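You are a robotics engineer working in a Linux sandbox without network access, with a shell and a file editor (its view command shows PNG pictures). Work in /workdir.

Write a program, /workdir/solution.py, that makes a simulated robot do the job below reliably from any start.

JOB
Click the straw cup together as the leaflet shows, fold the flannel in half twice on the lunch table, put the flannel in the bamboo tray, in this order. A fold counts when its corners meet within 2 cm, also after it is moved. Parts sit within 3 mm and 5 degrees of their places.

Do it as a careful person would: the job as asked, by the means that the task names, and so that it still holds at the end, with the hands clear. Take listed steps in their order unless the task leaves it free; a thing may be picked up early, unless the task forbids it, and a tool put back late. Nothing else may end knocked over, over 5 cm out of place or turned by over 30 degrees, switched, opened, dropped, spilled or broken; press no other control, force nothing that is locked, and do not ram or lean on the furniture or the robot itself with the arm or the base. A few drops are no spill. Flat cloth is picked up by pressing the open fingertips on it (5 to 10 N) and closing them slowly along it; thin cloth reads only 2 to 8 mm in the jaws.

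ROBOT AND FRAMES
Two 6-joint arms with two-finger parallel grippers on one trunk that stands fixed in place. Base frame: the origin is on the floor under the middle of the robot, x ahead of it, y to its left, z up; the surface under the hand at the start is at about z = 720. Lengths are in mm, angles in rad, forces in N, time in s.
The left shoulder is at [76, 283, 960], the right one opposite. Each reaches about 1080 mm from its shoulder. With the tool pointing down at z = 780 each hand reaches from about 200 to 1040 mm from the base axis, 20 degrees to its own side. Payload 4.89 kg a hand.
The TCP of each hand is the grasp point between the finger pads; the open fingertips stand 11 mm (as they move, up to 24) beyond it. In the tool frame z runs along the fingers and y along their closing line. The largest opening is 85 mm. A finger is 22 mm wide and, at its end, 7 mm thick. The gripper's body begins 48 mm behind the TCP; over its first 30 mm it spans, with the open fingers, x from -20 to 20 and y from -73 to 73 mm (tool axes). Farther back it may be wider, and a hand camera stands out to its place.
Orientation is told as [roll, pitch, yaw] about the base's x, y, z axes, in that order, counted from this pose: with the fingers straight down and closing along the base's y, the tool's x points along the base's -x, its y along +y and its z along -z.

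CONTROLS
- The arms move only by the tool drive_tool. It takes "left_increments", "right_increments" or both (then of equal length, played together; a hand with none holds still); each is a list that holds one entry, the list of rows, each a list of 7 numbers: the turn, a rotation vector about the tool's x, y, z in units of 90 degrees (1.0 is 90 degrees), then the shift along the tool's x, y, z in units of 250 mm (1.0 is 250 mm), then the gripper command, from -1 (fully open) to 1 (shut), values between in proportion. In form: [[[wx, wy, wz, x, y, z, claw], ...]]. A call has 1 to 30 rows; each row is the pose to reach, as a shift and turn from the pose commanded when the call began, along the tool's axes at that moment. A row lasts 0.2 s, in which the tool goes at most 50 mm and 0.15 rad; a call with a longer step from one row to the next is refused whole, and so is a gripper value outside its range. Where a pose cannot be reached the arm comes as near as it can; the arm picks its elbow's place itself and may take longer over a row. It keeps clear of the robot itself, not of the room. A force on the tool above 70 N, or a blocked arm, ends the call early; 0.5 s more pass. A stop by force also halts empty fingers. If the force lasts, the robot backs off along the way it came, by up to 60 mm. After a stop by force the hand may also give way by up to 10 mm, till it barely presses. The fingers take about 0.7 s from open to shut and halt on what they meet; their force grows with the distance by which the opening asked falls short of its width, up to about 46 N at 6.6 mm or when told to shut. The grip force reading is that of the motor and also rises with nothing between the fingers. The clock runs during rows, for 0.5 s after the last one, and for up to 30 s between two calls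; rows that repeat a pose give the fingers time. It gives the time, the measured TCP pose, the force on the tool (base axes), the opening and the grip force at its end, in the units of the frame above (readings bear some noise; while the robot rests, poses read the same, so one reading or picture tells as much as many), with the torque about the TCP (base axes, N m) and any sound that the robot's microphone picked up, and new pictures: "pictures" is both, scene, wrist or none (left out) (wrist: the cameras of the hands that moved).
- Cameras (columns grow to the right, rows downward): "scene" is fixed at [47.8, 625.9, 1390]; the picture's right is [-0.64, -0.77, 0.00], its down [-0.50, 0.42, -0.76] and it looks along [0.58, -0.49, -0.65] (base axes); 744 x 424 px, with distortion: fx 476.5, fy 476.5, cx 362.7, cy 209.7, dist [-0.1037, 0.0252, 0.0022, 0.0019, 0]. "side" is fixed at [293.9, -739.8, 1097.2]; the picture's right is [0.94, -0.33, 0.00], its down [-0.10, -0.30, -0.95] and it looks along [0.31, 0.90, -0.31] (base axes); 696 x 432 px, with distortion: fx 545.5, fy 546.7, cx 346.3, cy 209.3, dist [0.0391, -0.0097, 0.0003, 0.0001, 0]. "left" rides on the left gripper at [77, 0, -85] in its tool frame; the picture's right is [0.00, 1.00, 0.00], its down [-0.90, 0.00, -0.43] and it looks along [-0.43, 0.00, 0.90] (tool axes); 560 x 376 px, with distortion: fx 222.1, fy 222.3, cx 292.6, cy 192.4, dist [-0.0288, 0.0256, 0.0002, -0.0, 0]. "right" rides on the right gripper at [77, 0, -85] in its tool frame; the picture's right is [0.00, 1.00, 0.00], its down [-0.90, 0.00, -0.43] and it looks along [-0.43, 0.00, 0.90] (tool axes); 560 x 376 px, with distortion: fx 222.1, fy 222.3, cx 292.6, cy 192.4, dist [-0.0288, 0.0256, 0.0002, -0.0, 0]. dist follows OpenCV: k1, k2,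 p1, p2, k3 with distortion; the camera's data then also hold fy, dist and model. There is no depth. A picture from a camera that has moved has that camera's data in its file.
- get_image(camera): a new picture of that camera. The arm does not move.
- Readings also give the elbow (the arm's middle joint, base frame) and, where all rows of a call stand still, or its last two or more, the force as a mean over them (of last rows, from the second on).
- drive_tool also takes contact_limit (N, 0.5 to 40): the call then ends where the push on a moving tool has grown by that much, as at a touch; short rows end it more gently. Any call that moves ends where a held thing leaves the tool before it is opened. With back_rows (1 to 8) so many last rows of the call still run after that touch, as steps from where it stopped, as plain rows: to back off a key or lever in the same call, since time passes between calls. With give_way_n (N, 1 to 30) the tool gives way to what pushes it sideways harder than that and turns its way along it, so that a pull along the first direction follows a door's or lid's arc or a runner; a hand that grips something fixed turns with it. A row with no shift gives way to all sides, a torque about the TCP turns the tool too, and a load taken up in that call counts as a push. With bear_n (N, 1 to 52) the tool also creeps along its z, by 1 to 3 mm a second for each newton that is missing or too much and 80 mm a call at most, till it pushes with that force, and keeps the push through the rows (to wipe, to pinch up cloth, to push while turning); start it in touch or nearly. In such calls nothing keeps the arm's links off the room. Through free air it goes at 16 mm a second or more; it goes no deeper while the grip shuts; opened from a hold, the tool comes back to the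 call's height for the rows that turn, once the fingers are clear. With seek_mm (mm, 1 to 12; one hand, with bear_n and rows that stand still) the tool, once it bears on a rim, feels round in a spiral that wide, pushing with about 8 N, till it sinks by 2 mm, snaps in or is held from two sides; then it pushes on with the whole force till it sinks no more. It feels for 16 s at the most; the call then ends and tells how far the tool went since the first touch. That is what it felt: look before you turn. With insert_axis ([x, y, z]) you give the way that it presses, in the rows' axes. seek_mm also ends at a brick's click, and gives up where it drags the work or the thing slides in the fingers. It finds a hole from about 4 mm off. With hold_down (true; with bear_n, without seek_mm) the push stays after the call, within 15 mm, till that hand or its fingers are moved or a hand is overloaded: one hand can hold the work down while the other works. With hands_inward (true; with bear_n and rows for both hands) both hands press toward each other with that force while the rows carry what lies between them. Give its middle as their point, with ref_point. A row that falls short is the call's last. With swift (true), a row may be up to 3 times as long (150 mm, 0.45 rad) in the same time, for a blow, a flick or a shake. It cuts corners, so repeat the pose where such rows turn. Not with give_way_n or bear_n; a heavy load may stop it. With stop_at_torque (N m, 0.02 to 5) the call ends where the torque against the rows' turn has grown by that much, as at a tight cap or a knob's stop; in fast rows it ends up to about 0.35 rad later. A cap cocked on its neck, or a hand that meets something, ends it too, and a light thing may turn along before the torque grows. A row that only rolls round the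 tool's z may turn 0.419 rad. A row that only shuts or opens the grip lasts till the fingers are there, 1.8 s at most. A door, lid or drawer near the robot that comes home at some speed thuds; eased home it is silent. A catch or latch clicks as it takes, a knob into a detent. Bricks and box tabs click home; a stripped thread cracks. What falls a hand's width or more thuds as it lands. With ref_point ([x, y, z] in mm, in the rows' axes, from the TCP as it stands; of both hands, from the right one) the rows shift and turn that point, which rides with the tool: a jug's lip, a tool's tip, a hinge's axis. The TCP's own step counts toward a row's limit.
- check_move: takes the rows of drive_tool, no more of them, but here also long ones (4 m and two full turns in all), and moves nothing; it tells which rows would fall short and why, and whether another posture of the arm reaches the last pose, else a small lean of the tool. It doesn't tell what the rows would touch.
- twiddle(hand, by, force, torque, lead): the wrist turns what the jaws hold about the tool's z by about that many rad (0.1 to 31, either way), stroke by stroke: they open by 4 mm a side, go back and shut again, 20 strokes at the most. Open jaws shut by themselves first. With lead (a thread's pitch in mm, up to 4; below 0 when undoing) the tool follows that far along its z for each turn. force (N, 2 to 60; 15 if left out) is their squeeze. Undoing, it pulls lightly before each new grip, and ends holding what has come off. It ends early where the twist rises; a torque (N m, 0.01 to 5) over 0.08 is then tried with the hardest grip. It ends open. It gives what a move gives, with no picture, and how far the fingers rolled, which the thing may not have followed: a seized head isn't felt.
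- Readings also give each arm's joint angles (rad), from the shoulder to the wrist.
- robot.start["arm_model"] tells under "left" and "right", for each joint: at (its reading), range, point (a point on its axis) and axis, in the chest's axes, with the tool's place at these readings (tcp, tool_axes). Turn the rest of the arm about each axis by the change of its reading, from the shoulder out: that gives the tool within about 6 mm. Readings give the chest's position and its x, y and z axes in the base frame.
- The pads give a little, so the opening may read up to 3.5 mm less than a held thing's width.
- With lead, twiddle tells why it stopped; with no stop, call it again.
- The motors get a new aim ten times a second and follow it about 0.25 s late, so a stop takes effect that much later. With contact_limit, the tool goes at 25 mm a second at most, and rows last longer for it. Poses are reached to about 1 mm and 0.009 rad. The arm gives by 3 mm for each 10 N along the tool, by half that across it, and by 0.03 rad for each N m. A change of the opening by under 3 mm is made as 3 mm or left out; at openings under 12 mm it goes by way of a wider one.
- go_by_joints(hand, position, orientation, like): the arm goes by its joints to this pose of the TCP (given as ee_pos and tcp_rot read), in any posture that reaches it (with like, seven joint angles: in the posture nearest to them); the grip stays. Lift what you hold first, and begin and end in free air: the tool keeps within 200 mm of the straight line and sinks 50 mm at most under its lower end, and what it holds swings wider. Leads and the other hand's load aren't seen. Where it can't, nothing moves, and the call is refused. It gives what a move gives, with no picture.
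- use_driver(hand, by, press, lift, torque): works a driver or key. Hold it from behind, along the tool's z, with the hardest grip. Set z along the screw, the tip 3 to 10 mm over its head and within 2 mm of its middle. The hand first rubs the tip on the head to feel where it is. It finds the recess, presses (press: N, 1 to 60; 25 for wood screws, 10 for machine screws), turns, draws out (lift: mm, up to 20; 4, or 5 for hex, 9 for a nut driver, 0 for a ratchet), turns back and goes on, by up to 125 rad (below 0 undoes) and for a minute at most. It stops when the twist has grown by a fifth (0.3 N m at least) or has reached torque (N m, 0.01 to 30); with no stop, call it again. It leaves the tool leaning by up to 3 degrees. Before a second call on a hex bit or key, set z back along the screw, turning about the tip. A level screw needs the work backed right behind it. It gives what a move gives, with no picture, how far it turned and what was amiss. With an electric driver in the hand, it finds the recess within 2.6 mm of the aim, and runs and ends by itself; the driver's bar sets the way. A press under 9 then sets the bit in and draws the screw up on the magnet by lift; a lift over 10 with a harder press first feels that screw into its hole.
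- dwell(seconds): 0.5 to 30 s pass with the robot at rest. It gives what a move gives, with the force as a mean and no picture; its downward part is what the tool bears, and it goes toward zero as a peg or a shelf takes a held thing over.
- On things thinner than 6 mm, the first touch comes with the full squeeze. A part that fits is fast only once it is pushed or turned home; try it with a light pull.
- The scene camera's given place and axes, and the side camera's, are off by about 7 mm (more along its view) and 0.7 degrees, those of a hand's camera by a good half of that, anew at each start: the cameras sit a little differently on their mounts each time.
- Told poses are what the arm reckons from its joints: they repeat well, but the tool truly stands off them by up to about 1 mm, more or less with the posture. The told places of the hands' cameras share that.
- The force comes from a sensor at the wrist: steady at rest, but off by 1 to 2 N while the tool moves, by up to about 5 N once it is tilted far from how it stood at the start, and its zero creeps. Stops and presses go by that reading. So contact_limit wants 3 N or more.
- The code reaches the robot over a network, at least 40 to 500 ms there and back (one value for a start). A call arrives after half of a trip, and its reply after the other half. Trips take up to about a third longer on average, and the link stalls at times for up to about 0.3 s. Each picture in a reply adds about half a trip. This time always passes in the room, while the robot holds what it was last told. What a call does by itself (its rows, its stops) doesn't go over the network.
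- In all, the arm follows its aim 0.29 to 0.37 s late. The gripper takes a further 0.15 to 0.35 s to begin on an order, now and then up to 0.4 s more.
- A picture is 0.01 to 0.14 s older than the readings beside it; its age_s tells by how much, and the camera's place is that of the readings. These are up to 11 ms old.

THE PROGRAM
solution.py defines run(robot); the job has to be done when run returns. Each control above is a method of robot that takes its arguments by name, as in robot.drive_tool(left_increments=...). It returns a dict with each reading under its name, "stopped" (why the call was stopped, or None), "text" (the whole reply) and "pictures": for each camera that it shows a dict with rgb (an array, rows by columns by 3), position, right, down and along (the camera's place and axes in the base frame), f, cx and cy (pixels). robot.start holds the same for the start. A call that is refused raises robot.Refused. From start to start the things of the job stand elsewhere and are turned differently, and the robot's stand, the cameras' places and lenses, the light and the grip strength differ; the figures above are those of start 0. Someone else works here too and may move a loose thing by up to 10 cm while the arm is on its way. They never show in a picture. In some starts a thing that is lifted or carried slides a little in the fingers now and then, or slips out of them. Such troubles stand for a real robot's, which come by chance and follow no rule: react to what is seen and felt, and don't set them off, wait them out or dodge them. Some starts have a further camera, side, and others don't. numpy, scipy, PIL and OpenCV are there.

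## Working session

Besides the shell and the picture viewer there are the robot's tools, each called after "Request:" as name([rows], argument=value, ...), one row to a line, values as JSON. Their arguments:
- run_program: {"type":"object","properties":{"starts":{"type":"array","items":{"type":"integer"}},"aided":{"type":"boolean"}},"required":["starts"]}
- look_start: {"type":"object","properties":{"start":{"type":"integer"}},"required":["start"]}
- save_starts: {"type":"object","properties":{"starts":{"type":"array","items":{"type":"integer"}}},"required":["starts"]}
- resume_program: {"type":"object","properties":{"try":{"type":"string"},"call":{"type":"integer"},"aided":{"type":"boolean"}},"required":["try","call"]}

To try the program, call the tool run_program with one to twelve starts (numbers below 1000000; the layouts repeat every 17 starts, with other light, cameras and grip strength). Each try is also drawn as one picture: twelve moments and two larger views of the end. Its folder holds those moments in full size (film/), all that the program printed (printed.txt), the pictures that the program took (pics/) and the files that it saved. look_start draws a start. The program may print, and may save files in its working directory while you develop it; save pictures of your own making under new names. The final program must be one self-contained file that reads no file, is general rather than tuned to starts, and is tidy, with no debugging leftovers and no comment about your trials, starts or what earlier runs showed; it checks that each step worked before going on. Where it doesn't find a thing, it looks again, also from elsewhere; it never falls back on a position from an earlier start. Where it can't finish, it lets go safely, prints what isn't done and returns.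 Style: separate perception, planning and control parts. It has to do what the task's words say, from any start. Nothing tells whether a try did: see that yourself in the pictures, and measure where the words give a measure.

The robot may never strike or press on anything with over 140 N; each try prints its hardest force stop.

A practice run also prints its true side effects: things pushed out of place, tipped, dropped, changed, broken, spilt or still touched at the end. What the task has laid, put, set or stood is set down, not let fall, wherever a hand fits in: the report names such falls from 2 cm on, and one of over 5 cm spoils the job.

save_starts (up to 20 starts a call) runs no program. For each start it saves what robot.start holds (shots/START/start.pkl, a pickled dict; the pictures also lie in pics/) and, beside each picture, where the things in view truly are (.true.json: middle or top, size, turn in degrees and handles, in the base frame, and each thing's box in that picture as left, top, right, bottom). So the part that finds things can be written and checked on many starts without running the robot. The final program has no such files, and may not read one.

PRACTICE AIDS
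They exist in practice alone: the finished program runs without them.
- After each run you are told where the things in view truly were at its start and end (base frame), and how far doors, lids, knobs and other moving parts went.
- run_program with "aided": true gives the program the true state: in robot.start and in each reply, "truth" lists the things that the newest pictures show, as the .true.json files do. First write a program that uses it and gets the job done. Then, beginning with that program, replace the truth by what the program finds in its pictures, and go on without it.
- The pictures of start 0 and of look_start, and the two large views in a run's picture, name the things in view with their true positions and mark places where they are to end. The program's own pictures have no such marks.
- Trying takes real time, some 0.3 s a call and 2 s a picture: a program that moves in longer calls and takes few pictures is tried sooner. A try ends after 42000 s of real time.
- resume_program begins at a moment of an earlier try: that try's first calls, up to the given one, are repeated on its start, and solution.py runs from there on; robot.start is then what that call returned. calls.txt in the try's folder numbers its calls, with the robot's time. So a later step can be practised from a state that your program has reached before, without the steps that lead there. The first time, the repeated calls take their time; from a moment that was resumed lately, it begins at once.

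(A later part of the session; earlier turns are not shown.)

```bash
cd /workdir && wc -l src/*.py && cat src/a_head.py && cat src/f_clothplan.py
```

```text
  217 src/a_head.py
   98 src/b_view.py
  278 src/c_parts.py
  147 src/d_table.py
  226 src/e_plan.py
  131 src/f_clothplan.py
  218 src/g_control.py
  380 src/h_cup.py
  179 src/i_flannel.py
   23 src/j_run.py
 1897 total
"""Assemble the straw cup, fold the flannel twice and put it in the bamboo tray.

Lengths are in mm and angles in degrees. x and y are those of the robot's base;
z is the height above the table top.
"""
import re
from collections import namedtuple
from dataclasses import dataclass, replace
from functools import partial
from itertools import combinations, product

import cv2
import numpy as np
from scipy.ndimage import map_coordinates
from scipy.optimize import least_squares
from scipy.spatial.transform import Rotation

# ---------------------------------------------------------------------------
# What is known of the robot and the things
# ---------------------------------------------------------------------------

TABLE_HEIGHT = 720.0
WIDE_OPEN = 85.0
CAMERA_PLACE = np.array([77.0, 0.0, -85.0])     # in the tool frame
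SHOULDER_LEVEL, WRIST_LENGTH, WRIST_REACH = 240.0, 242.0, 897.0
GIVE = .3                                       # mm for each N along the tool
TRAVEL_LEVEL = 215.0
BOARD_SIDES, BOARD_THICKNESS = (165.0, 230.0), 8.0
HANDLE_MIDDLE, HANDLE_TOP = 55.0, 72.0
STAND_TOP = 45.0
TRAY_SIDE, TRAY_RIM = 204.0, 18.0
CLOTH_SIDE = 292.0
FLAP = 53.0                                     # cloth that is taken between the fingers for a fold
FIRST_FOLD_SKEW = 13.0                          # makes up for the outer layer's longer way round the second fold
FIRST_FOLD_OVERSHOOT, SECOND_FOLD_OVERSHOOT = 3.0, 5.0
CARRYING_LEAN, PIN = -10.0, .7
FIRST_FOLD_LEAN, FIRST_INSET = 45.0, 30.0
CLICK_FORCE, SEATING_FORCE, SIDEWAYS_FORCE = 52.0, 22.0, 14.0

X, Y, Z = np.eye(3)


@dataclass(frozen=True)
class Kind:
    """A round part of the cup."""
    name: str
    section: tuple      # closed outline (radius, height), outer wall first
    creases: tuple      # corners of the section that show as edges from above
    colours: tuple      # ranges: least and most hue, least and most saturation
    seat: float         # height of its foot in the finished cup
    entry: float        # height of its foot where it starts to engage
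    grip_at: float      # height of the fingertips above its foot
    grip_width: float
    opening: float      # jaws before the grip
    hidden: float = 0   # height below which something else usually covers it
    clicks: bool = False
    contrast: tuple = None      # for a pale part: the mix of red, green and blue in which it stands out
    coloured: float = 0         # height below which its upright wall takes on the table's colour

    @property
    def height(self):
        return max(h for _, h in self.section)

    @property
    def radius(self):
        return max(r for r, _ in self.section)


HOLDER = Kind('holder', ((0, 0), (34, 0), (34, 46), (30.5, 46), (30.5, 8), (0, 8)), (2, 3),
              ((150, 186, .2, 1),), seat=0, entry=0, grip_at=44, grip_width=6, opening=44, hidden=14)
LINER = Kind('liner', ((0, 0), (30, 0), (30, 90), (27.5, 90), (27.5, 3), (0, 3)), (2, 3),
             ((0, 360, 0, .2),), seat=8, entry=46, grip_at=66, grip_width=60, opening=82, hidden=56,
             contrast=(0, 0, 1), coloured=89)
BAND = Kind('band', ((30.5, 0), (33.5, 0), (33.5, 14), (30.5, 14)), (),
            ((250, 320, .16, 1),), seat=46, entry=98, grip_at=3, grip_width=67, opening=85)
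LID = Kind('lid', ((4.5, 0), (33, 0), (33, 14), (11, 14), (11, 28), (4.5, 28)), (5,),
           ((45, 66, .45, 1), (41, 66, .6, 1), (38, 66, .78, 1)),
           seat=89, entry=98, grip_at=15.5, grip_width=22, opening=48, clicks=True)
STRAW = Kind('straw', ((0, 0), (4, 0), (4, 100), (8, 100), (8, 114), (4, 114), (4, 124), (0, 124)), (),
             ((186, 225, .2, 1),), seat=17, entry=117, grip_at=101, grip_width=16, opening=38, hidden=42,
             contrast=(-1, 0, 1), coloured=100)
MOUTHPIECE = Kind('mouthpiece', ((0, 0), (7.4, 0), (7.4, 16), (4.5, 30), (0, 30)), (),
                  ((322, 368, .2, 1),), seat=131, entry=141, grip_at=2.5, grip_width=15, opening=38, clicks=True)
COVER = Kind('cover', ((0, 0), (14.5, 0), (14.5, 65), (12, 68), (0, 68)), (),
             ((68, 125, .25, 1),), seat=101, entry=117, grip_at=40, grip_width=29, opening=52, clicks=True)
PARTS = (LINER, BAND, LID, STRAW, MOUTHPIECE, COVER)    # in the leaflet's order


class Trouble(Exception):
    """A step cannot be finished."""


# ---------------------------------------------------------------------------
# Geometry
# ---------------------------------------------------------------------------

def unit(v):
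    v = np.asarray(v, float)
    return v / np.maximum(np.linalg.norm(v, axis=-1, keepdims=True), 1e-9)


def distance(a, b):
    """Distance as seen from above."""
    return float(np.hypot(a[0] - b[0], a[1] - b[1]))


def at(point, z):
    return np.array([point[0], point[1], z], float)


def heading(v):
    return float(np.degrees(np.arctan2(v[1], v[0])))


def towards(angle):
    return np.array([np.cos(np.radians(angle)), np.sin(np.radians(angle)), 0.0])


def wrap(angle, period=360):
    return (angle + period / 2) % period - period / 2


def turn(axis, angle):
    return Rotation.from_rotvec(unit(axis) * np.radians(angle)).as_matrix()


def angle_between(a, b):
    return float(np.degrees(np.arccos(np.clip(unit(a) @ unit(b), -1, 1))))


def frame_on(axis):
    """Axes (as columns) whose third is the given one."""
    first = unit(np.cross(Y if abs(axis[1]) < .9 else X, axis))
    return np.column_stack([first, np.cross(axis, first), axis])


def pointing_down(yaw):
    """Tool axes with the fingers down; the camera is on the side of -towards(yaw)."""
    return turn(Z, yaw) @ np.diag([-1.0, 1.0, -1.0])


def leaned(axes, side, angle):
    """The tool axes with the wrist leaned toward a side."""
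    return turn(np.cross(Z, side), angle) @ axes


def finger_reach(gap):
    """How far the fingertips stand beyond the TCP at this opening."""
    return 24 - 57.15 * (1 - np.sqrt(1 - (gap / 114.3 - .103) ** 2))


def hand_boxes(gap):
    """Boxes (low corner, high corner) in the tool frame that cover camera, body, knuckles and fingers."""
    half, tip = gap / 2, finger_reach(gap)
    boxes = [((35, -28, -125), (105, 28, -72)),
             ((-40, -64, -170), (40, 64, -78)),
             ((-20, -half - 31, -78), (20, half + 31, -48))]
    for low, high, width, start, end in ((0, 9, 11, tip - 22, tip), (0, 15, 12, tip - 40, tip - 22),
                                         (0, 31, 20, -48, tip - 40)):
        boxes += [((-width, half + low, start), (width, half + high, end)),
                  ((-width, -half - high, start), (width, -half - low, end))]
    return np.array(boxes, float)


def box_corners(boxes):
    return boxes[:, :1] + np.array(list(product((0, 1), repeat=3))) * (boxes[:, 1:] - boxes[:, :1])


@dataclass(frozen=True)
class Body:
    """A part at a place: the middle of its foot and the direction of its axis."""
    kind: Kind
    foot: np.ndarray
    axis: np.ndarray

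    def point(self, height):
        return self.foot + self.axis * height

    @property
    def middle(self):
        return self.point(self.kind.height / 2)

    @property
    def tilt(self):
        return angle_between(self.axis, Z)

    @property
    def lying(self):
        return self.tilt > 40

    @property
    def lowest_seen(self):
        """Its height from which on nothing is likely to cover it."""
        return 0 if self.lying else self.kind.hidden

    def surface(self, spacing=5.0, lowest=0.0):
        """Points spread over its walls."""
        rings, section = [], np.array(self.kind.section, float)
        for a, b in zip(section, np.roll(section, -1, 0)):
            count = int(np.ceil(np.linalg.norm(b - a) / spacing))
            for r, h in a + np.outer((np.arange(count) + .5) / count, b - a):
                if h >= lowest:
                    t = np.linspace(0, 2 * np.pi, max(6, int(2 * np.pi * r / spacing)), endpoint=False)
                    rings.append(np.column_stack([r * np.cos(t), r * np.sin(t), np.full(len(t), h)]))
        return self.foot + np.vstack(rings) @ frame_on(self.axis).T

    def coloured_surface(self, spacing, lowest):
        return self.surface(spacing, lowest if self.lying else max(lowest, self.kind.coloured))

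    def carried(self, origin, axes):
        """The body, given in a frame, in the coordinates that the frame is given in."""
        return Body(self.kind, origin + axes @ self.foot, axes @ self.axis)

    def seen_from(self, origin, axes):
        return Body(self.kind, (self.foot - origin) @ axes, self.axis @ axes)


# ---------------------------------------------------------------------------
# Planning: the flannel
# ---------------------------------------------------------------------------

def fingertips_at(place, axes, gap, side=None):
    """The pose that puts the middle of the fingertips, or the pad of the finger on one side, at a place."""
    if side is not None:
        place = place - axes[:, 1] * np.sign(axes[:, 1] @ side) * gap / 2
    return Way(place - axes[:, 2] * finger_reach(gap), axes)


@dataclass
class Pinch:
    """Open fingers for the cloth: the inner one at a spot, the outer one toward the cloth's edge.

    The inner finger goes a share of the way as they close. With half, they gather a pleat;
    with none, it pins the cloth while the outer one slides under the edge and turns it up.
    """
    spot: np.ndarray
    outward: np.ndarray
    yaw: float
    opening: float
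    thickness: float    # by how much the inner finger is likely to stand higher
    share: float = 0.0
    most: float = .5

    def leaning(self, place, lean, gap):
        """The hand with the inner fingertip at a place and the wrist leaned outward."""
        return fingertips_at(place, leaned(pointing_down(self.yaw), self.outward, lean), gap, -self.outward)

    def pose(self, inner, outer, gap):
        """The hand with its fingertips at these heights, as far as a moderate lean allows."""
        lean = np.degrees(np.arcsin(np.clip((inner - outer) / (gap + 7), -.5, self.most)))
        return self.leaning(at(self.spot + self.share * (self.opening - gap) * self.outward, inner), lean, gap)

    def closing(self, inner, outer):
        """Rows that shut the fingers, which lag by a row, with their tips kept at these heights."""
        asked = [self.opening] * 2 + list(np.arange(self.opening - 7, 13, -7)) + [0, 0]
        actual = [self.opening] + asked[:-2] + [12]
        return [self.pose(inner + .03 * i, outer + .03 * i, gap)._replace(opening=order)
                for i, (order, gap) in enumerate(zip(asked, actual))]

    def opening_up(self, place, lean, gap, opening):
        """Rows that open the fingers with the inner one kept at a place."""
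        asked = list(np.linspace(gap + 4, opening, 5)) + [opening] * 2
        return [self.leaning(place + .05 * i * Z, lean, actual)._replace(opening=order)
                for i, (order, actual) in enumerate(zip(asked, [gap] + asked))]


def corner_pinch(tip, centre, side, base):
    """Along the corner's diagonal, so that it points outward when the cloth is laid; side is 1 for the left hand."""
    inward = unit(tip.inward + unit(centre - tip.place))
    yaw = heading(inward) + 90 * side
    if abs(wrap(yaw - heading(tip.place - base))) > 155:
        yaw += 180
    return Pinch(tip.place + 72 * inward, -inward, yaw, 60, thickness=4, share=.5)


def laying_ways(scene, y, side):
    """One hand's way to lower the hanging cloth past the table's edge and draw it flat onto the top.

    side is 1 for the left hand and -1 for the right one.
    """
    course = ((-20, 330, 90, 0), (-20, 210, 90, 0), (75, 180, 80, 0), (195, 100, 65, 0),
              (280, 65, 50, 0), (340, 58, 45, 0), (328, 34, 45, 8))
    return [Way(np.array([scene.edge + ahead, y - side * slack, z]), pointing_down(-side * yaw))
            for ahead, z, yaw, slack in course]


def fold_over(pinch, end, lean):
    """The way that carries a turned-up edge over till the inner finger is above end, and the way out of the cloth."""
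    level, over = 10 + pinch.thickness, []
    for t in np.linspace(0, 1, 9)[1:]:
        place = pinch.spot + (end - pinch.spot) * (1 - np.cos(np.pi * t)) / 2
        over.append(pinch.leaning(at(place, 30 + (level - 30) * t + 53 * np.sin(np.pi * t)),
                                  7 - (7 + lean) * min(1, 1.3 * t), 10))
    out = pinch.opening_up(at(end, level), -lean, 10, 75)
    return over, out + [pinch.leaning(at(end - away * pinch.outward, level + rise), -lean, 75)
                        for away, rise in ((29, 10), (73, 30), (73, 100))]


def first_fold(corners, side):
    """For the left (1) or the right hand (-1): the pinch at the far hem, and its ways onto the near hem and out."""
    near_left, near_right, far_right, far_left = corners
    near, far = (near_left, far_left) if side > 0 else (near_right, far_right)
    leftward = unit(near_left - near_right)
    outward, inset = np.cross(leftward, Z), -side * FIRST_INSET * leftward
    pinch = Pinch(far - FLAP * outward + inset, outward, nearest_yaw(outward, -90 * side), 66, thickness=5)
    end = near + (FLAP - FIRST_FOLD_OVERSHOOT) * outward + inset + FIRST_FOLD_SKEW * leftward
    return (pinch, *fold_over(pinch, end, FIRST_FOLD_LEAN))


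def second_fold(corners):
    """The pinch at the strip's right end, and its ways onto the left end and out."""
    near_left, near_right, _, _ = corners
    leftward = unit(near_left - near_right)
    inset = 50 * np.cross(leftward, Z)
    pinch = Pinch(near_right + FLAP * leftward + inset, -leftward, nearest_yaw(leftward, 0), 66, thickness=11)
    return (pinch, *fold_over(pinch, near_left - (FLAP - SECOND_FOLD_OVERSHOOT) * leftward + inset, 60))


def corner_scoop(patch, open_corner):
    """The scoop along the packet's diagonal at the corner where the flannel's four corners meet."""
    corner = min(patch.corners(), key=lambda c: distance(c, open_corner))
    outward = towards(heading(corner - patch.centre) + wrap(patch.heading + 45 - heading(corner - patch.centre), 90))
    return Pinch(corner - 74 * outward, outward, nearest_yaw(outward, 0), WIDE_OPEN - 1, thickness=18)


def lies_in(patch, tray):
    return np.abs((patch.border - tray.centre) @ turn(Z, tray.heading))[:, :2].max() < TRAY_SIDE / 2 + 3


def drag_to_tray(scoop, z, packet_centre, tray):
    """The way that draws the packet, corner first, along a diagonal into the tray; the way out; the corner's place."""
    start, facing = at(scoop.spot, 0), heading(scoop.outward)
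    course = heading(tray.centre - packet_centre)
    arrival = course + wrap(tray.heading + 45 - course, 90)
    end = at(tray.centre, 0) + turn(Z, arrival - facing) @ (start - packet_centre)
    lead = distance(start, end) / 2.5
    knots = np.array([start, start + lead * towards((course + facing) / 2), end - lead * towards(arrival), end])
    drag = []
    for t in np.linspace(0, 1, 11)[1:]:
        place = np.array([(1 - t) ** 3, 3 * (1 - t) ** 2 * t, 3 * (1 - t) * t ** 2, t ** 3]) @ knots
        spin = wrap(arrival - facing) * min(1, 1.25 * t)
        turned = replace(scoop, outward=towards(facing + spin), yaw=scoop.yaw + spin)
        drag.append(turned.leaning(at(place, z + (35 if t < .85 else 25)), CARRYING_LEAN, 16))
    drag.append(turned.leaning(at(end, z + 9), CARRYING_LEAN, 16))
    out = turned.opening_up(at(end, z + 9), CARRYING_LEAN, 12, 70) + [turned.leaning(at(end, z + 60), CARRYING_LEAN, 70)]
    return drag, out, end + 74 * towards(arrival)
```

```bash
cd /workdir && cat src/i_flannel.py src/j_run.py
```

```text
# ---------------------------------------------------------------------------
# The job: the flannel
# ---------------------------------------------------------------------------

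class FlannelJob:
    """Both hands spread the flannel and fold it once; the left one folds it again and takes it to the tray."""

    def __init__(self, rig, scene):
        self.rig, self.scene, self.left, self.right = rig, scene, rig.left, rig.right
        self.sides = {rig.left: 1, rig.right: -1}
        self.patch = None           # the flannel as last seen
        self.open_corner = None     # where its four corners lie once it is folded

    def spot(self, ahead, aside=0.0, z=0.0):
        """A place counted from the table's edge and the middle of the free strip."""
        return np.array([self.scene.edge + ahead, self.scene.cloth_line + aside, z])

    def park(self, arm):
        side = self.sides[arm]
        if side * (arm.aim.place[1] - self.scene.cloth_line) < 290 or arm.aim.place[2] < TRAVEL_LEVEL:
            arm.go(*arm.over_to(Way(self.spot(200, side * 320, 250), pointing_down(0), WIDE_OPEN)))

    def look_down(self, arm, place, height):
        self.park(self.right if arm is self.left else self.left)
        return arm.look(*arm.over_to(camera_on(place, height, arm.base), 150))

    def observe(self, arm, near, level=3.0, height=420.0):
        """Find the whole flannel, from above; level is how high its outline lies."""
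        for shift in (0, 0, 0, 200 * Y, -400 * Y):
            patch = find_flannel(self.look_down(arm, near + shift, height), self.scene.edge, level)
            if patch and patch.whole:
                self.patch = patch
                return patch
            near, height = patch.centre if patch else near + shift, min(height + 35, 470)
        raise Trouble('the flannel is not to be seen as a whole')

    def feel_heights(self, arm, pinch):
        """Touch down with one fingertip after the other; gives the heights of the inner and the outer one."""
        def touch(inner, outer):
            start = pinch.pose(inner, outer, pinch.opening)
            arm.go(start, step=10)
            if not arm.touch(start.place - 35 * Z, 3.5, step=3):
                raise Trouble('the fingers met nothing where the flannel should be')
            return np.array([inner, outer]) + arm.tcp[2] - start.place[2]

        inner, _ = touch(pinch.thickness + 14, 22)
        _, outer = touch(inner + 14, min(inner - pinch.thickness, 5) + 6)
        return inner, outer

    def pinch(self, pinches, force=10.0):
        """Set the open fingers on the cloth and close them along it; gives the height of the cloth's top."""
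        drive = self.rig.drive
        drive({arm: arm.over_to(p.pose(p.thickness + 30, 38, p.opening)._replace(opening=p.opening), 130)
               for arm, p in pinches.items()})
        heights = {arm: self.feel_heights(arm, p) for arm, p in pinches.items()}
        drive({arm: pinches[arm].closing(inner - GIVE * force - PIN, outer - GIVE * force)
               for arm, (inner, outer) in heights.items()}, hold=1, lenient=True)
        drive({arm: [Way(arm.aim.place + 15 * Z)] for arm in pinches}, step=10)
        self.check_hold(*pinches)
        return max(inner for inner, _ in heights.values())

    @staticmethod
    def check_hold(*arms):
        if min(arm.gap for arm in arms) < .6:
            raise Trouble('the flannel is not between the fingers')

    def release(self, arms, opening):
        """Open the fingers where they are, and draw them back out of the cloth."""
        self.rig.drive({arm: [Way(arm.aim.place + i * Z, None, opening) for i in range(4)]
                        + [Way(arm.aim.place - 30 * arm.aim.axes[:, 2] + 5 * Z),
                           Way(arm.aim.place - 30 * arm.aim.axes[:, 2] + 60 * Z, pointing_down(arm.yaw))]
                        for arm in arms})

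    def slide(self, start, goal, spin=0.0):
        """Push the cloth over the table under the open fingertips."""
        arm = self.left
        arm.go(*arm.over_to(Way(at(start, 75), pointing_down(70), WIDE_OPEN)))
        if not arm.touch(at(start, 8), 4):
            raise Trouble('the fingers met nothing where the flannel should be')
        z = arm.tcp[2] - 1.5
        arm.go(Way(at(start, z)), Way(at(goal, z), pointing_down(70 + spin)), Way(at(goal, z + 4)), step=20)
        arm.shift(50 * Z)

    def corners_to_lift(self):
        """Two neighbouring corners, the right one first, after bringing them within reach of both hands."""
        goal = self.spot(180, -15)
        for remaining in (2, 1, 0):
            pairs = self.patch.corner_pairs()
            if not pairs:
                raise Trouble('the flannel shows no two corners')
            right, left = sorted(pairs[0], key=lambda tip: tip.place[1])
            askew = heading(left.place - right.place) - 90
            if not remaining or abs(askew) < 50 and distance(self.patch.centre, goal) < 90:
                return right, left
            self.slide(self.patch.centre, goal, np.clip(-askew, -45, 45))
            self.observe(self.left, goal + 25 * X, height=360)

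    def lay_out(self):
        """Lift the flannel by two corners, let it hang out and draw it flat onto the table."""
        drive = self.rig.drive
        tips = self.corners_to_lift()
        self.park(self.left)
        for arm, tip in zip((self.right, self.left), tips):
            self.pinch({arm: corner_pinch(tip, self.patch.centre, self.sides[arm], arm.base)}, 9)
        drive({arm: [Way(at(arm.aim.place, 160), pointing_down(arm.yaw)),
                     Way(self.spot(155, side * 95, 350), pointing_down(-70 * side))]
               for arm, side in self.sides.items()}, step=35)
        drive({arm: [Way(self.spot(155, side * 165, 350))] for arm, side in self.sides.items()},
              step=3, contact_limit=3)
        self.check_hold(*self.sides)
        drive({arm: laying_ways(self.scene, arm.tcp[1] - 3 * side, side) for arm, side in self.sides.items()}, step=28)
        self.release(self.sides, 30)

    def spread(self):
        self.observe(self.left, self.patch.centre if self.patch else self.spot(250, 140))
        self.lay_out()
        patch = self.observe(self.right, self.spot(245))
        if patch.area < .92 * CLOTH_SIDE ** 2 or np.abs(patch.sides() - CLOTH_SIDE).max() > 25:
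            raise Trouble('the flannel does not lie flat')

    def turn_over(self, plans):
        """Take up an edge and carry it over onto the opposite one; a plan is a pinch, the way over and the way out."""
        pinches, over, out = ({arm: plan[i] for arm, plan in plans.items()} for i in range(3))
        self.pinch(pinches)
        self.rig.drive(over, step=20)
        self.check_hold(*plans)
        self.rig.drive(out, step=20)

    def fold_once(self):
        """Both hands carry the far hem over onto the near one."""
        corners = self.patch.corners()
        self.turn_over({arm: first_fold(corners, side) for arm, side in self.sides.items()})
        near, right, far, left = self.observe(self.right, self.spot(165), 7, 330).sides()
        if max(abs(near - CLOTH_SIDE), abs(far - CLOTH_SIDE)) > 30 or max(abs(right - 143), abs(left - 143)) > 25:
            raise Trouble('the halves of the flannel do not lie on each other')

    def fold_again(self):
        """Carry the strip's right end over onto its left end."""
        arm, corners = self.left, self.patch.corners()
        self.park(self.right)
        self.turn_over({arm: second_fold(corners)})
        self.open_corner = corners[0]
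        packet = self.observe(arm, (corners[0] + corners[2]) / 2 + 70 * Y, 12, 300)
        if np.abs(packet.sides() - 152).max() > 30:
            raise Trouble('the quarters of the flannel do not lie on each other')

    def fold(self):
        persist(self.rig, self.spread, 4)
        self.fold_once()
        self.fold_again()

    def find_tray(self):
        near = self.spot(235, 350, TRAY_RIM)
        for shift, height in ((0, 400), (-60 * X, 440), (80 * Y + 60 * X, 440)):
            view = self.look_down(self.left, near + shift, height)
            tray = find_rectangle([view], (TRAY_SIDE,) * 2, near, 180)
            if tray:
                return tray
        raise Trouble('the tray is nowhere to be seen')

    def put_in_tray(self):
        """Draw the packet by its open corner, so that the layers cannot shift there, into the tray."""
        arm = self.left
        tray = self.find_tray()
        for _ in range(3):
            packet = self.observe(arm, self.patch.centre, 12, 300)
            if lies_in(packet, tray):
                return
            scoop = corner_scoop(packet, self.open_corner)
            top = self.pinch({arm: scoop}) - 1.5
            drag, out, self.open_corner = drag_to_tray(scoop, top, packet.centre, tray)
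            arm.go(scoop.leaning(at(scoop.spot, top + 25), CARRYING_LEAN, 16), step=10)
            arm.go(*drag, step=22)
            arm.go(*out, step=20)
            self.patch.centre = at(tray.centre, 0)
            tray = self.find_tray()
        raise Trouble('the flannel does not come to lie in the tray')


# ---------------------------------------------------------------------------
# The whole job
# ---------------------------------------------------------------------------

def run(robot):
    rig, scene = Rig(robot), Scene()
    lookout = Lookout(rig, scene)
    cup, flannel = CupJob(rig, scene, lookout), FlannelJob(rig, scene)
    steps = (('find the things', lookout.survey, 2, True),
             ('clear the holder out of the way', cup.clear_the_strip, 1, True),
             ('click the cup together', cup.assemble, 1, False),
             ('fold the flannel twice', flannel.fold, 2, True),
             ('put the flannel in the tray', flannel.put_in_tray, 2, True))
    rig.left.go(*rig.left.over_to(Way(np.array([560.0, 330, 335]), pointing_down(0), WIDE_OPEN)), lenient=True)
    for index, (name, step, tries, needed_later) in enumerate(steps):
        try:
            persist(rig, step, tries)
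        except Trouble as trouble:
            print(f'Not done: {name} ({trouble}).')
            if needed_later:
                for later in steps[index + 1:]:
                    print(f'Not done: {later[0]}.')
                return
```

```bash
cd /workdir && cat src/g_control.py src/d_table.py
```

```text
# ---------------------------------------------------------------------------
# Control
# ---------------------------------------------------------------------------

class Arm:
    """One arm: its readings, the pose last commanded, and its simple moves."""

    def __init__(self, rig, side):
        self.rig, self.side, self.camera = rig, side, Camera()
        self.base = at(rig.robot.start['arm_model'][side]['point'][0], 0)
        self.aim = Way(self.tcp, self.tool_axes, WIDE_OPEN)

    def reading(self, name):
        return np.array(self.rig.readings[f'{self.side}_{name}'], float)

    @property
    def tcp(self):
        return self.reading('ee_pos') - self.rig.table_height * Z

    @property
    def tool_axes(self):
        return Rotation.from_euler('xyz', self.reading('tcp_rot')).as_matrix() @ pointing_down(0)

    @property
    def gap(self):
        return float(self.reading('finger_gap'))

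    @property
    def force(self):
        return self.reading('contact_force')

    @property
    def laden(self):
        return self.gap > 1.5 and self.reading('grip_force') > 4

    @property
    def yaw(self):
        return attitude(self.aim.axes, heading(self.aim.place - self.base))[1]

    def take_pose_as_aim(self):
        self.aim = Way(self.tcp, self.tool_axes, self.aim.opening)

    def row(self, way):
        turning = Rotation.from_matrix(self.aim.axes.T @ way.axes).as_rotvec() / (np.pi / 2)
        shift = (way.place - self.aim.place) @ self.aim.axes / 250
        return [float(v) for v in (*turning, *shift, np.clip(1 - 2 * way.opening / WIDE_OPEN, -1, 1))]

    def between(self, start, end, count):
        """Poses from one to another, turning the way that the wrist's last joint allows."""
        (lean, yaw), (last_lean, last_yaw) = (attitude(w.axes, heading(w.place - self.base)) for w in (start, end))
        return [Way(start.place + t * (end.place - start.place),
                    Rotation.from_rotvec(lean + t * (last_lean - lean)).as_matrix()
                    @ pointing_down(yaw + t * (last_yaw - yaw)), end.opening)
                for t in np.arange(1, count + 1) / count]

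    def rows_needed(self, start, end, step):
        axes = [start.axes] + [way.axes for way in self.between(start, end, 6)]
        turning = 6 * max(Rotation.from_matrix(a.T @ b).magnitude() for a, b in zip(axes, axes[1:]))
        return max(1, int(np.ceil(max(np.linalg.norm(end.place - start.place) / step, turning / .135))))

    def can_reach(self, *ways):
        rows, start = [], self.aim
        for way in ways:
            way = way._replace(opening=self.aim.opening)
            rows += [self.row(w) for w in self.between(start, way, 4)]
            start = way
        return 'short' not in self.rig.robot.check_move(**{f'{self.side}_increments': [rows]})['text']

    def go(self, *ways, **options):
        return self.rig.drive({self: ways}, **options)

    def look(self, *ways, **options):
        """Move, come to rest and take a picture."""
        self.go(*(ways or [Way()]), hold=2, pictures='wrist', **options)
        return View(self.rig.pictures[self.side], self.camera, self.rig.table_height,
                    self.tcp, self.tool_axes, self.gap)

    def risen(self, level):
        return within_reach(self.aim._replace(place=at(self.aim.place, max(level, self.aim.place[2]))), self.base)

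    def over_to(self, way, level=TRAVEL_LEVEL):
        """The ways that rise to a level, cross, and come down to a pose, or as near to it as the arm reaches."""
        level = max(level, min(self.aim.place[2], way.place[2]))
        above = way._replace(place=at(way.place, max(level, way.place[2])))
        return [self.risen(level), within_reach(above, self.base), within_reach(way, self.base)]

    def shift(self, by, **options):
        return self.go(Way(self.aim.place + by), **options)

    def touch(self, place, force, step=4):
        """Move toward a place; tells whether something was met on the way."""
        return self.go(Way(place), step=step, contact_limit=force)

    def centre(self, point, target):
        """Bring a point of the tool frame exactly above a target."""
        for _ in range(3):
            error = (target - self.tcp - self.tool_axes @ point) * [1, 1, 0]
            if np.linalg.norm(error) < .25:
                break
            self.shift(error, hold=1)

    def press(self, force, resting, until):
        """Push down, by steps, till the force has grown this much or a condition holds; then ease off."""
        start = self.tcp[2]
        for share in (.5, .8, 1, 1, 1):
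            missing = share * force - (self.force[2] - resting)
            if until() or start - self.tcp[2] > 9 or (share == 1 and missing < 2):
                break
            self.shift(-GIVE * abs(self.aim.axes[2, 2]).clip(.5) * max(missing, 2) * Z, step=3, hold=1)
        for _ in range(3):
            if self.force[2] - resting > 4:
                self.shift(GIVE * (self.force[2] - resting) * Z)

    def tap_for_hole(self, rim):
        """Set a long part down at ever more places around, where dragging its tip would only swing it.

        rim is the hand's level when the tip meets the rim.
        """
        middle = self.aim.place
        around = [radius * towards(angle) for radius, count in ((1.8, 6), (3.6, 12)) for angle in np.arange(count) * 360 / count]
        for offset in [0 * X] + around:
            self.go(Way(at(self.aim.place, rim + 4)), Way(at(middle + offset, rim + 4)), hold=1)
            if not self.touch(at(middle + offset, rim - 10), 3.5, step=1.5):
                return

    def feel_for_hole(self):
        self.go(Way(), hold=2, bear_n=12, seek_mm=4, insert_axis=[float(v) for v in -Z @ self.aim.axes])
        self.shift(Z * GIVE * max(self.force[2], 0))
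        self.take_pose_as_aim()

    def let_go(self):
        """Set down whatever the fingers hold, open them and rise."""
        if self.aim.opening == WIDE_OPEN and self.tcp[2] > TRAVEL_LEVEL:
            return
        self.take_pose_as_aim()
        if self.laden:
            self.touch(at(self.aim.place, 28), 5)
        self.go(Way(opening=min(self.gap + 24, WIDE_OPEN)), hold=2, lenient=True)
        self.go(self.risen(TRAVEL_LEVEL), step=25, lenient=True)


class Rig:
    """The robot: plays ways as rows, for one arm or both together."""

    def __init__(self, robot):
        self.robot, self.readings, self.pictures = robot, robot.start, {}
        self.table_height, self.clicks = TABLE_HEIGHT, 0
        self.left, self.right = Arm(self, 'left'), Arm(self, 'right')

    def set_table_level(self, z):
        self.table_height += z
        for arm in (self.left, self.right):
            arm.aim = arm.aim._replace(place=arm.aim.place - z * Z)

    def drive(self, paths, step=45, hold=0, pictures=None, lenient=False, **options):
        """Tells whether the move was stopped; a stop that the options do not ask for is a Trouble."""
        poses = {arm: [arm.aim] for arm in paths}
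        for ways in zip(*paths.values()):
            ends = {arm: Way(*(old if new is None else new for old, new in zip(poses[arm][-1], way)))
                    for arm, way in zip(paths, ways)}
            count = max(arm.rows_needed(poses[arm][-1], ends[arm], step) for arm in paths)
            for arm in paths:
                poses[arm] += arm.between(poses[arm][-1], ends[arm], count)
        poses = {arm: rows[1:] + rows[-1:] * hold for arm, rows in poses.items()}
        while any(poses.values()):
            count = min(self._rows_for_a_call(arm, rows) for arm, rows in poses.items())
            wanted = {'pictures': pictures} if pictures and all(len(rows) == count for rows in poses.values()) else {}
            stopped = self._play({arm: rows[:count] for arm, rows in poses.items()}, lenient, **options, **wanted)
            loosened = re.search(r'row (\d+).*left the tool', str(stopped))
            if loosened:        # whether the hold is lost is told by the opening, after the move
                return self.drive({arm: rows[max(int(loosened[1]) - 1, 0):] for arm, rows in poses.items()},
                                  step, 0, pictures, lenient, **options)
            if stopped and not (options or lenient):
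                raise Trouble(f'a move was stopped: {stopped}')
            if stopped:
                return True
            poses = {arm: rows[count:] for arm, rows in poses.items()}
        return False

    @staticmethod
    def _rows_for_a_call(arm, rows):
        turned = [Rotation.from_matrix(arm.aim.axes.T @ way.axes).magnitude() for way in rows[:30]]
        return next((i for i, angle in enumerate(turned) if angle > 2.9), len(turned))

    def _play(self, poses, lenient, **options):
        rows = {f'{arm.side}_increments': [[arm.row(way) for way in ways]] for arm, ways in poses.items()}
        try:
            reply = self.robot.drive_tool(**rows, **options)
        except self.robot.Refused as refusal:
            raise Trouble(f'a move was refused: {refusal}') from refusal
        self.readings, self.pictures = reply, reply.get('pictures', {})
        self.clicks += any(sound in str(reply.get('heard', '')) for sound in ('snap', 'click'))
        for arm, ways in poses.items():
            arm.aim = ways[-1]
        short = [arm for arm in poses if f'{arm.side} hand out of reach' in reply['text']]
        for arm in poses:
            adrift = np.linalg.norm(arm.force) < 2.5 and np.linalg.norm(arm.tcp - arm.aim.place) > 2
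            if reply['stopped'] or short or adrift:
                arm.take_pose_as_aim()
        if short and not lenient:
            raise Trouble(f'the {short[0].side} hand does not reach')
        return reply['stopped'] or bool(short)


def persist(rig, step, tries, recover=None):
    """Run a step till it ends without a Trouble; after each one the hands let go, and recover prepares the next try."""
    for attempt in range(tries):
        try:
            if attempt and recover:
                recover()
            return step()
        except Trouble:
            for arm in (rig.left, rig.right):
                arm.let_go()
            if attempt == tries - 1:
                raise


# ---------------------------------------------------------------------------
# Perception: table, board, tray and flannel
# ---------------------------------------------------------------------------

Rectangle = namedtuple('Rectangle', 'centre heading corners')
Tip = namedtuple('Tip', 'place inward fault')


def seen_from_above(view, image, centre, size, step, angle=0):
    """The image laid out on the level of centre (rows along angle), where it is valid, and the places."""
    rows, columns = (np.arange(-s / 2, s / 2 + step / 2, step) for s in size)
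    places = centre + rows[:, None, None] * towards(angle) + columns[None, :, None] * towards(angle + 90)
    pixels = view.project(places).astype(np.float32)
    laid_out = cv2.remap(image.astype(np.float32), pixels, None, cv2.INTER_LINEAR)
    valid = cv2.remap(view.clear.astype(np.float32), pixels, None, cv2.INTER_LINEAR) > .99
    return laid_out, valid, places


def find_table_edge(view):
    """x of the table's near edge, where the dark floor meets the light top; or None."""
    light, valid, places = seen_from_above(view, view.value, at((400, view.eye[1]), 0), (500, 700), 1)
    rows = np.flatnonzero(valid.mean(1) > .5)
    if len(rows) < 120:
        return None
    profile = np.array([np.percentile(light[r][valid[r]], 65) for r in rows])
    rise = np.convolve(profile, np.r_[np.ones(50), np.full(6, 9), np.full(6, -9), -np.ones(50)] / 104, 'valid')
    return float(places[rows[np.argmax(rise) + 56], 0, 0]) if rise.max() > .15 else None


def find_rectangle(views, sides, near, spread):
    """The rectangle with these sides whose edges show best within spread of a place; or None."""
    step, best, best_score = 2.5, None, .42
    half = np.round(np.array(sides) / 2 / step).astype(int)
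    size = [2 * spread + 1.2 * max(sides)] * 2
    for angle in np.arange(0, 90 if sides[0] == sides[1] else 180, 2.5):
        strength, seen = np.zeros(2, object), 0
        for view in views:
            tone, valid, places = seen_from_above(view, np.log(view.rgb.mean(2) + .05), near, size, step, angle)
            valid = cv2.erode(valid.astype(np.float32), np.ones((5, 5)))
            slopes = [np.abs(cv2.Sobel(tone, cv2.CV_32F, k, 1 - k)) / 8 for k in (0, 1)]
            for k in (0, 1):
                strength[k] = strength[k] + np.clip((slopes[k] - slopes[1 - k]) / .05, 0, 1) * valid
            seen = seen + valid
        scores = []
        for k in (0, 1):
            box = (int(1.7 * half[1 - k]) | 1, 3)[::1 - 2 * k]
            line = cv2.blur(strength[k], box) / np.maximum(cv2.blur(seen, box), .35)
            scores += [np.roll(line, s * half[k], k) for s in (1, -1)]
        score = np.sqrt(np.clip(scores, 0, 1)).mean(0) ** 2 * (np.linalg.norm(places - near, axis=-1) < spread)
        if score.max() > best_score:
            centre = places.reshape(-1, 3)[np.argmax(score)]
            corners = [centre + a * sides[0] / 2 * towards(angle) + b * sides[1] / 2 * towards(angle + 90)
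                       for a, b in ((1, 1), (-1, 1), (-1, -1), (1, -1))]
            best, best_score = Rectangle(centre, float(angle), np.array(corners)), score.max()
    return best


class Patch:
    """The flannel's outline as seen from above."""

    def __init__(self, border, whole):
        self.border, self.whole = border, whole
        flat = border[:, :2].astype(np.float32)
        moments = cv2.moments(flat)
        self.area = moments['m00']
        self.centre = np.array([moments['m10'] / self.area, moments['m01'] / self.area, 0])
        self.heading = wrap(cv2.minAreaRect(flat)[2], 90)

    def corners(self):
        """Near left, near right, far right and far left corner, from lines through its four sides."""
        tips = [self.border[np.argmax(self.border @ towards(self.heading + a))] for a in (135, -135, -45, 45)]
        lines = []
        for a, b in zip(tips, np.roll(tips, -1, 0)):
            length, way = distance(a, b), unit(b - a)
            along, off = (self.border - a) @ way, (self.border - a) @ np.cross(Z, way)
            on_side = (along > .08 * length) & (along < .92 * length) & (np.abs(off) < 35)
            if on_side.sum() < 10:
                return np.array(tips)
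            dx, dy, x, y = cv2.fitLine(self.border[on_side, :2].astype(np.float32), cv2.DIST_L1, 0, .01, .01).ravel()
            lines.append((dy, -dx, dx * y - dy * x))
        crossings = np.cross(np.roll(lines, 1, 0), lines)
        return crossings / (crossings[:, 2:] + 1e-12) * [1, 1, 0]

    def sides(self):
        """Lengths of the near, right, far and left side."""
        corners = self.corners()
        return np.linalg.norm(np.roll(corners, -1, 0) - corners, axis=1)

    def raggedness(self):
        """How far the outline strays from its four straight sides."""
        corners = self.corners()
        polygon = corners[:, :2].astype(np.float32)
        strays = [abs(cv2.pointPolygonTest(polygon, (float(x), float(y)), True)) for x, y, _ in self.border[::4]]
        return max(max(strays), max(np.linalg.norm(self.border - c, axis=1).min() for c in corners))

    def tips(self, arm_length=40):
        """Pointed places of the outline; a true corner has little fault: straight arms, nearly square."""
        count = len(self.border)
        k = int(arm_length * count / np.linalg.norm(np.diff(self.border, axis=0), axis=1).sum())
        before, after = (unit(np.roll(self.border, shift, 0) - self.border) for shift in (k, -k))
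        inward = unit(before + after)
        opening = np.degrees(np.arccos((before * after).sum(1).clip(-1, 1)))
        polygon, found = self.border[:, :2].astype(np.float32), []
        for i in np.argsort(opening)[:(opening < 135).sum()]:
            probe = self.border[i] + 8 * inward[i]
            if (cv2.pointPolygonTest(polygon, (float(probe[0]), float(probe[1])), False) > 0
                    and all(distance(self.border[i], t.place) > 45 for t in found)):
                bend = sum(np.std((self.border[(i + sign * np.arange(k)) % count] - self.border[i])
                                  @ np.cross(Z, way[i])) for sign, way in ((-1, before), (1, after)))
                found.append(Tip(self.border[i], inward[i], 8 * bend + max(0, abs(opening[i] - 82) - 15)))
        return found

    def hem_length(self, a, b):
        """The shorter way round the outline's hull between two places."""
        hull = cv2.convexHull(self.border[:, :2].astype(np.float32))[:, 0]
        walked = np.r_[0, np.cumsum(np.linalg.norm(np.roll(hull, -1, 0) - hull, axis=1))]
        start, end = (walked[np.argmin(np.linalg.norm(hull - p[:2], axis=1))] for p in (a, b))
        return abs(wrap(end - start, walked[-1]))

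    def corner_pairs(self):
        """Pairs of tips, those first that may be the two ends of one hem and lie on the far side."""
        def doubt(pair):
            surplus = self.hem_length(pair[0].place, pair[1].place) - CLOTH_SIDE
            return max(2 * surplus, -.25 * surplus) + sum(t.fault - .1 * t.place[0] for t in pair)

        return sorted((pair for pair in combinations(self.tips(), 2)
                       if distance(pair[0].place, pair[1].place) > 90), key=doubt)


def find_flannel(view, table_edge, level=3.0):
    """The largest patch in the flannel's colour on the table; or None."""
    smooth = cv2.GaussianBlur(view.rgb, (0, 0), .7)
    yellow = (1 - smooth[..., 2] / np.maximum(smooth[..., 1], .02)) * ((view.hue > 15) & (view.hue < 68))
    laid_out, valid, places = seen_from_above(view, yellow * (view.value > .25),
                                              at((table_edge + 225, view.eye[1]), level), (490, 1100), 1)
    core = cv2.erode(((laid_out > .44) & valid).astype(np.uint8), np.ones((15, 15))) > 0
    if core.sum() < 2500:
        return None
    threshold = (np.median(laid_out[core]) + np.median(laid_out[valid & (laid_out < .4) & (laid_out > .05)])) / 2
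    mask = cv2.morphologyEx(((laid_out > threshold) & valid).astype(np.uint8), cv2.MORPH_OPEN,
                            cv2.getStructuringElement(cv2.MORPH_ELLIPSE, (7, 7)))
    borders = cv2.findContours(mask, cv2.RETR_EXTERNAL, cv2.CHAIN_APPROX_NONE)[0]
    columns, rows = max(borders, key=cv2.contourArea)[:, 0].T
    at_limit = cv2.erode(valid.astype(np.uint8), np.ones((7, 7)))[rows, columns] == 0
    return Patch(places[rows, columns] * [1, 1, 0], whole=at_limit.sum() < 10)
```

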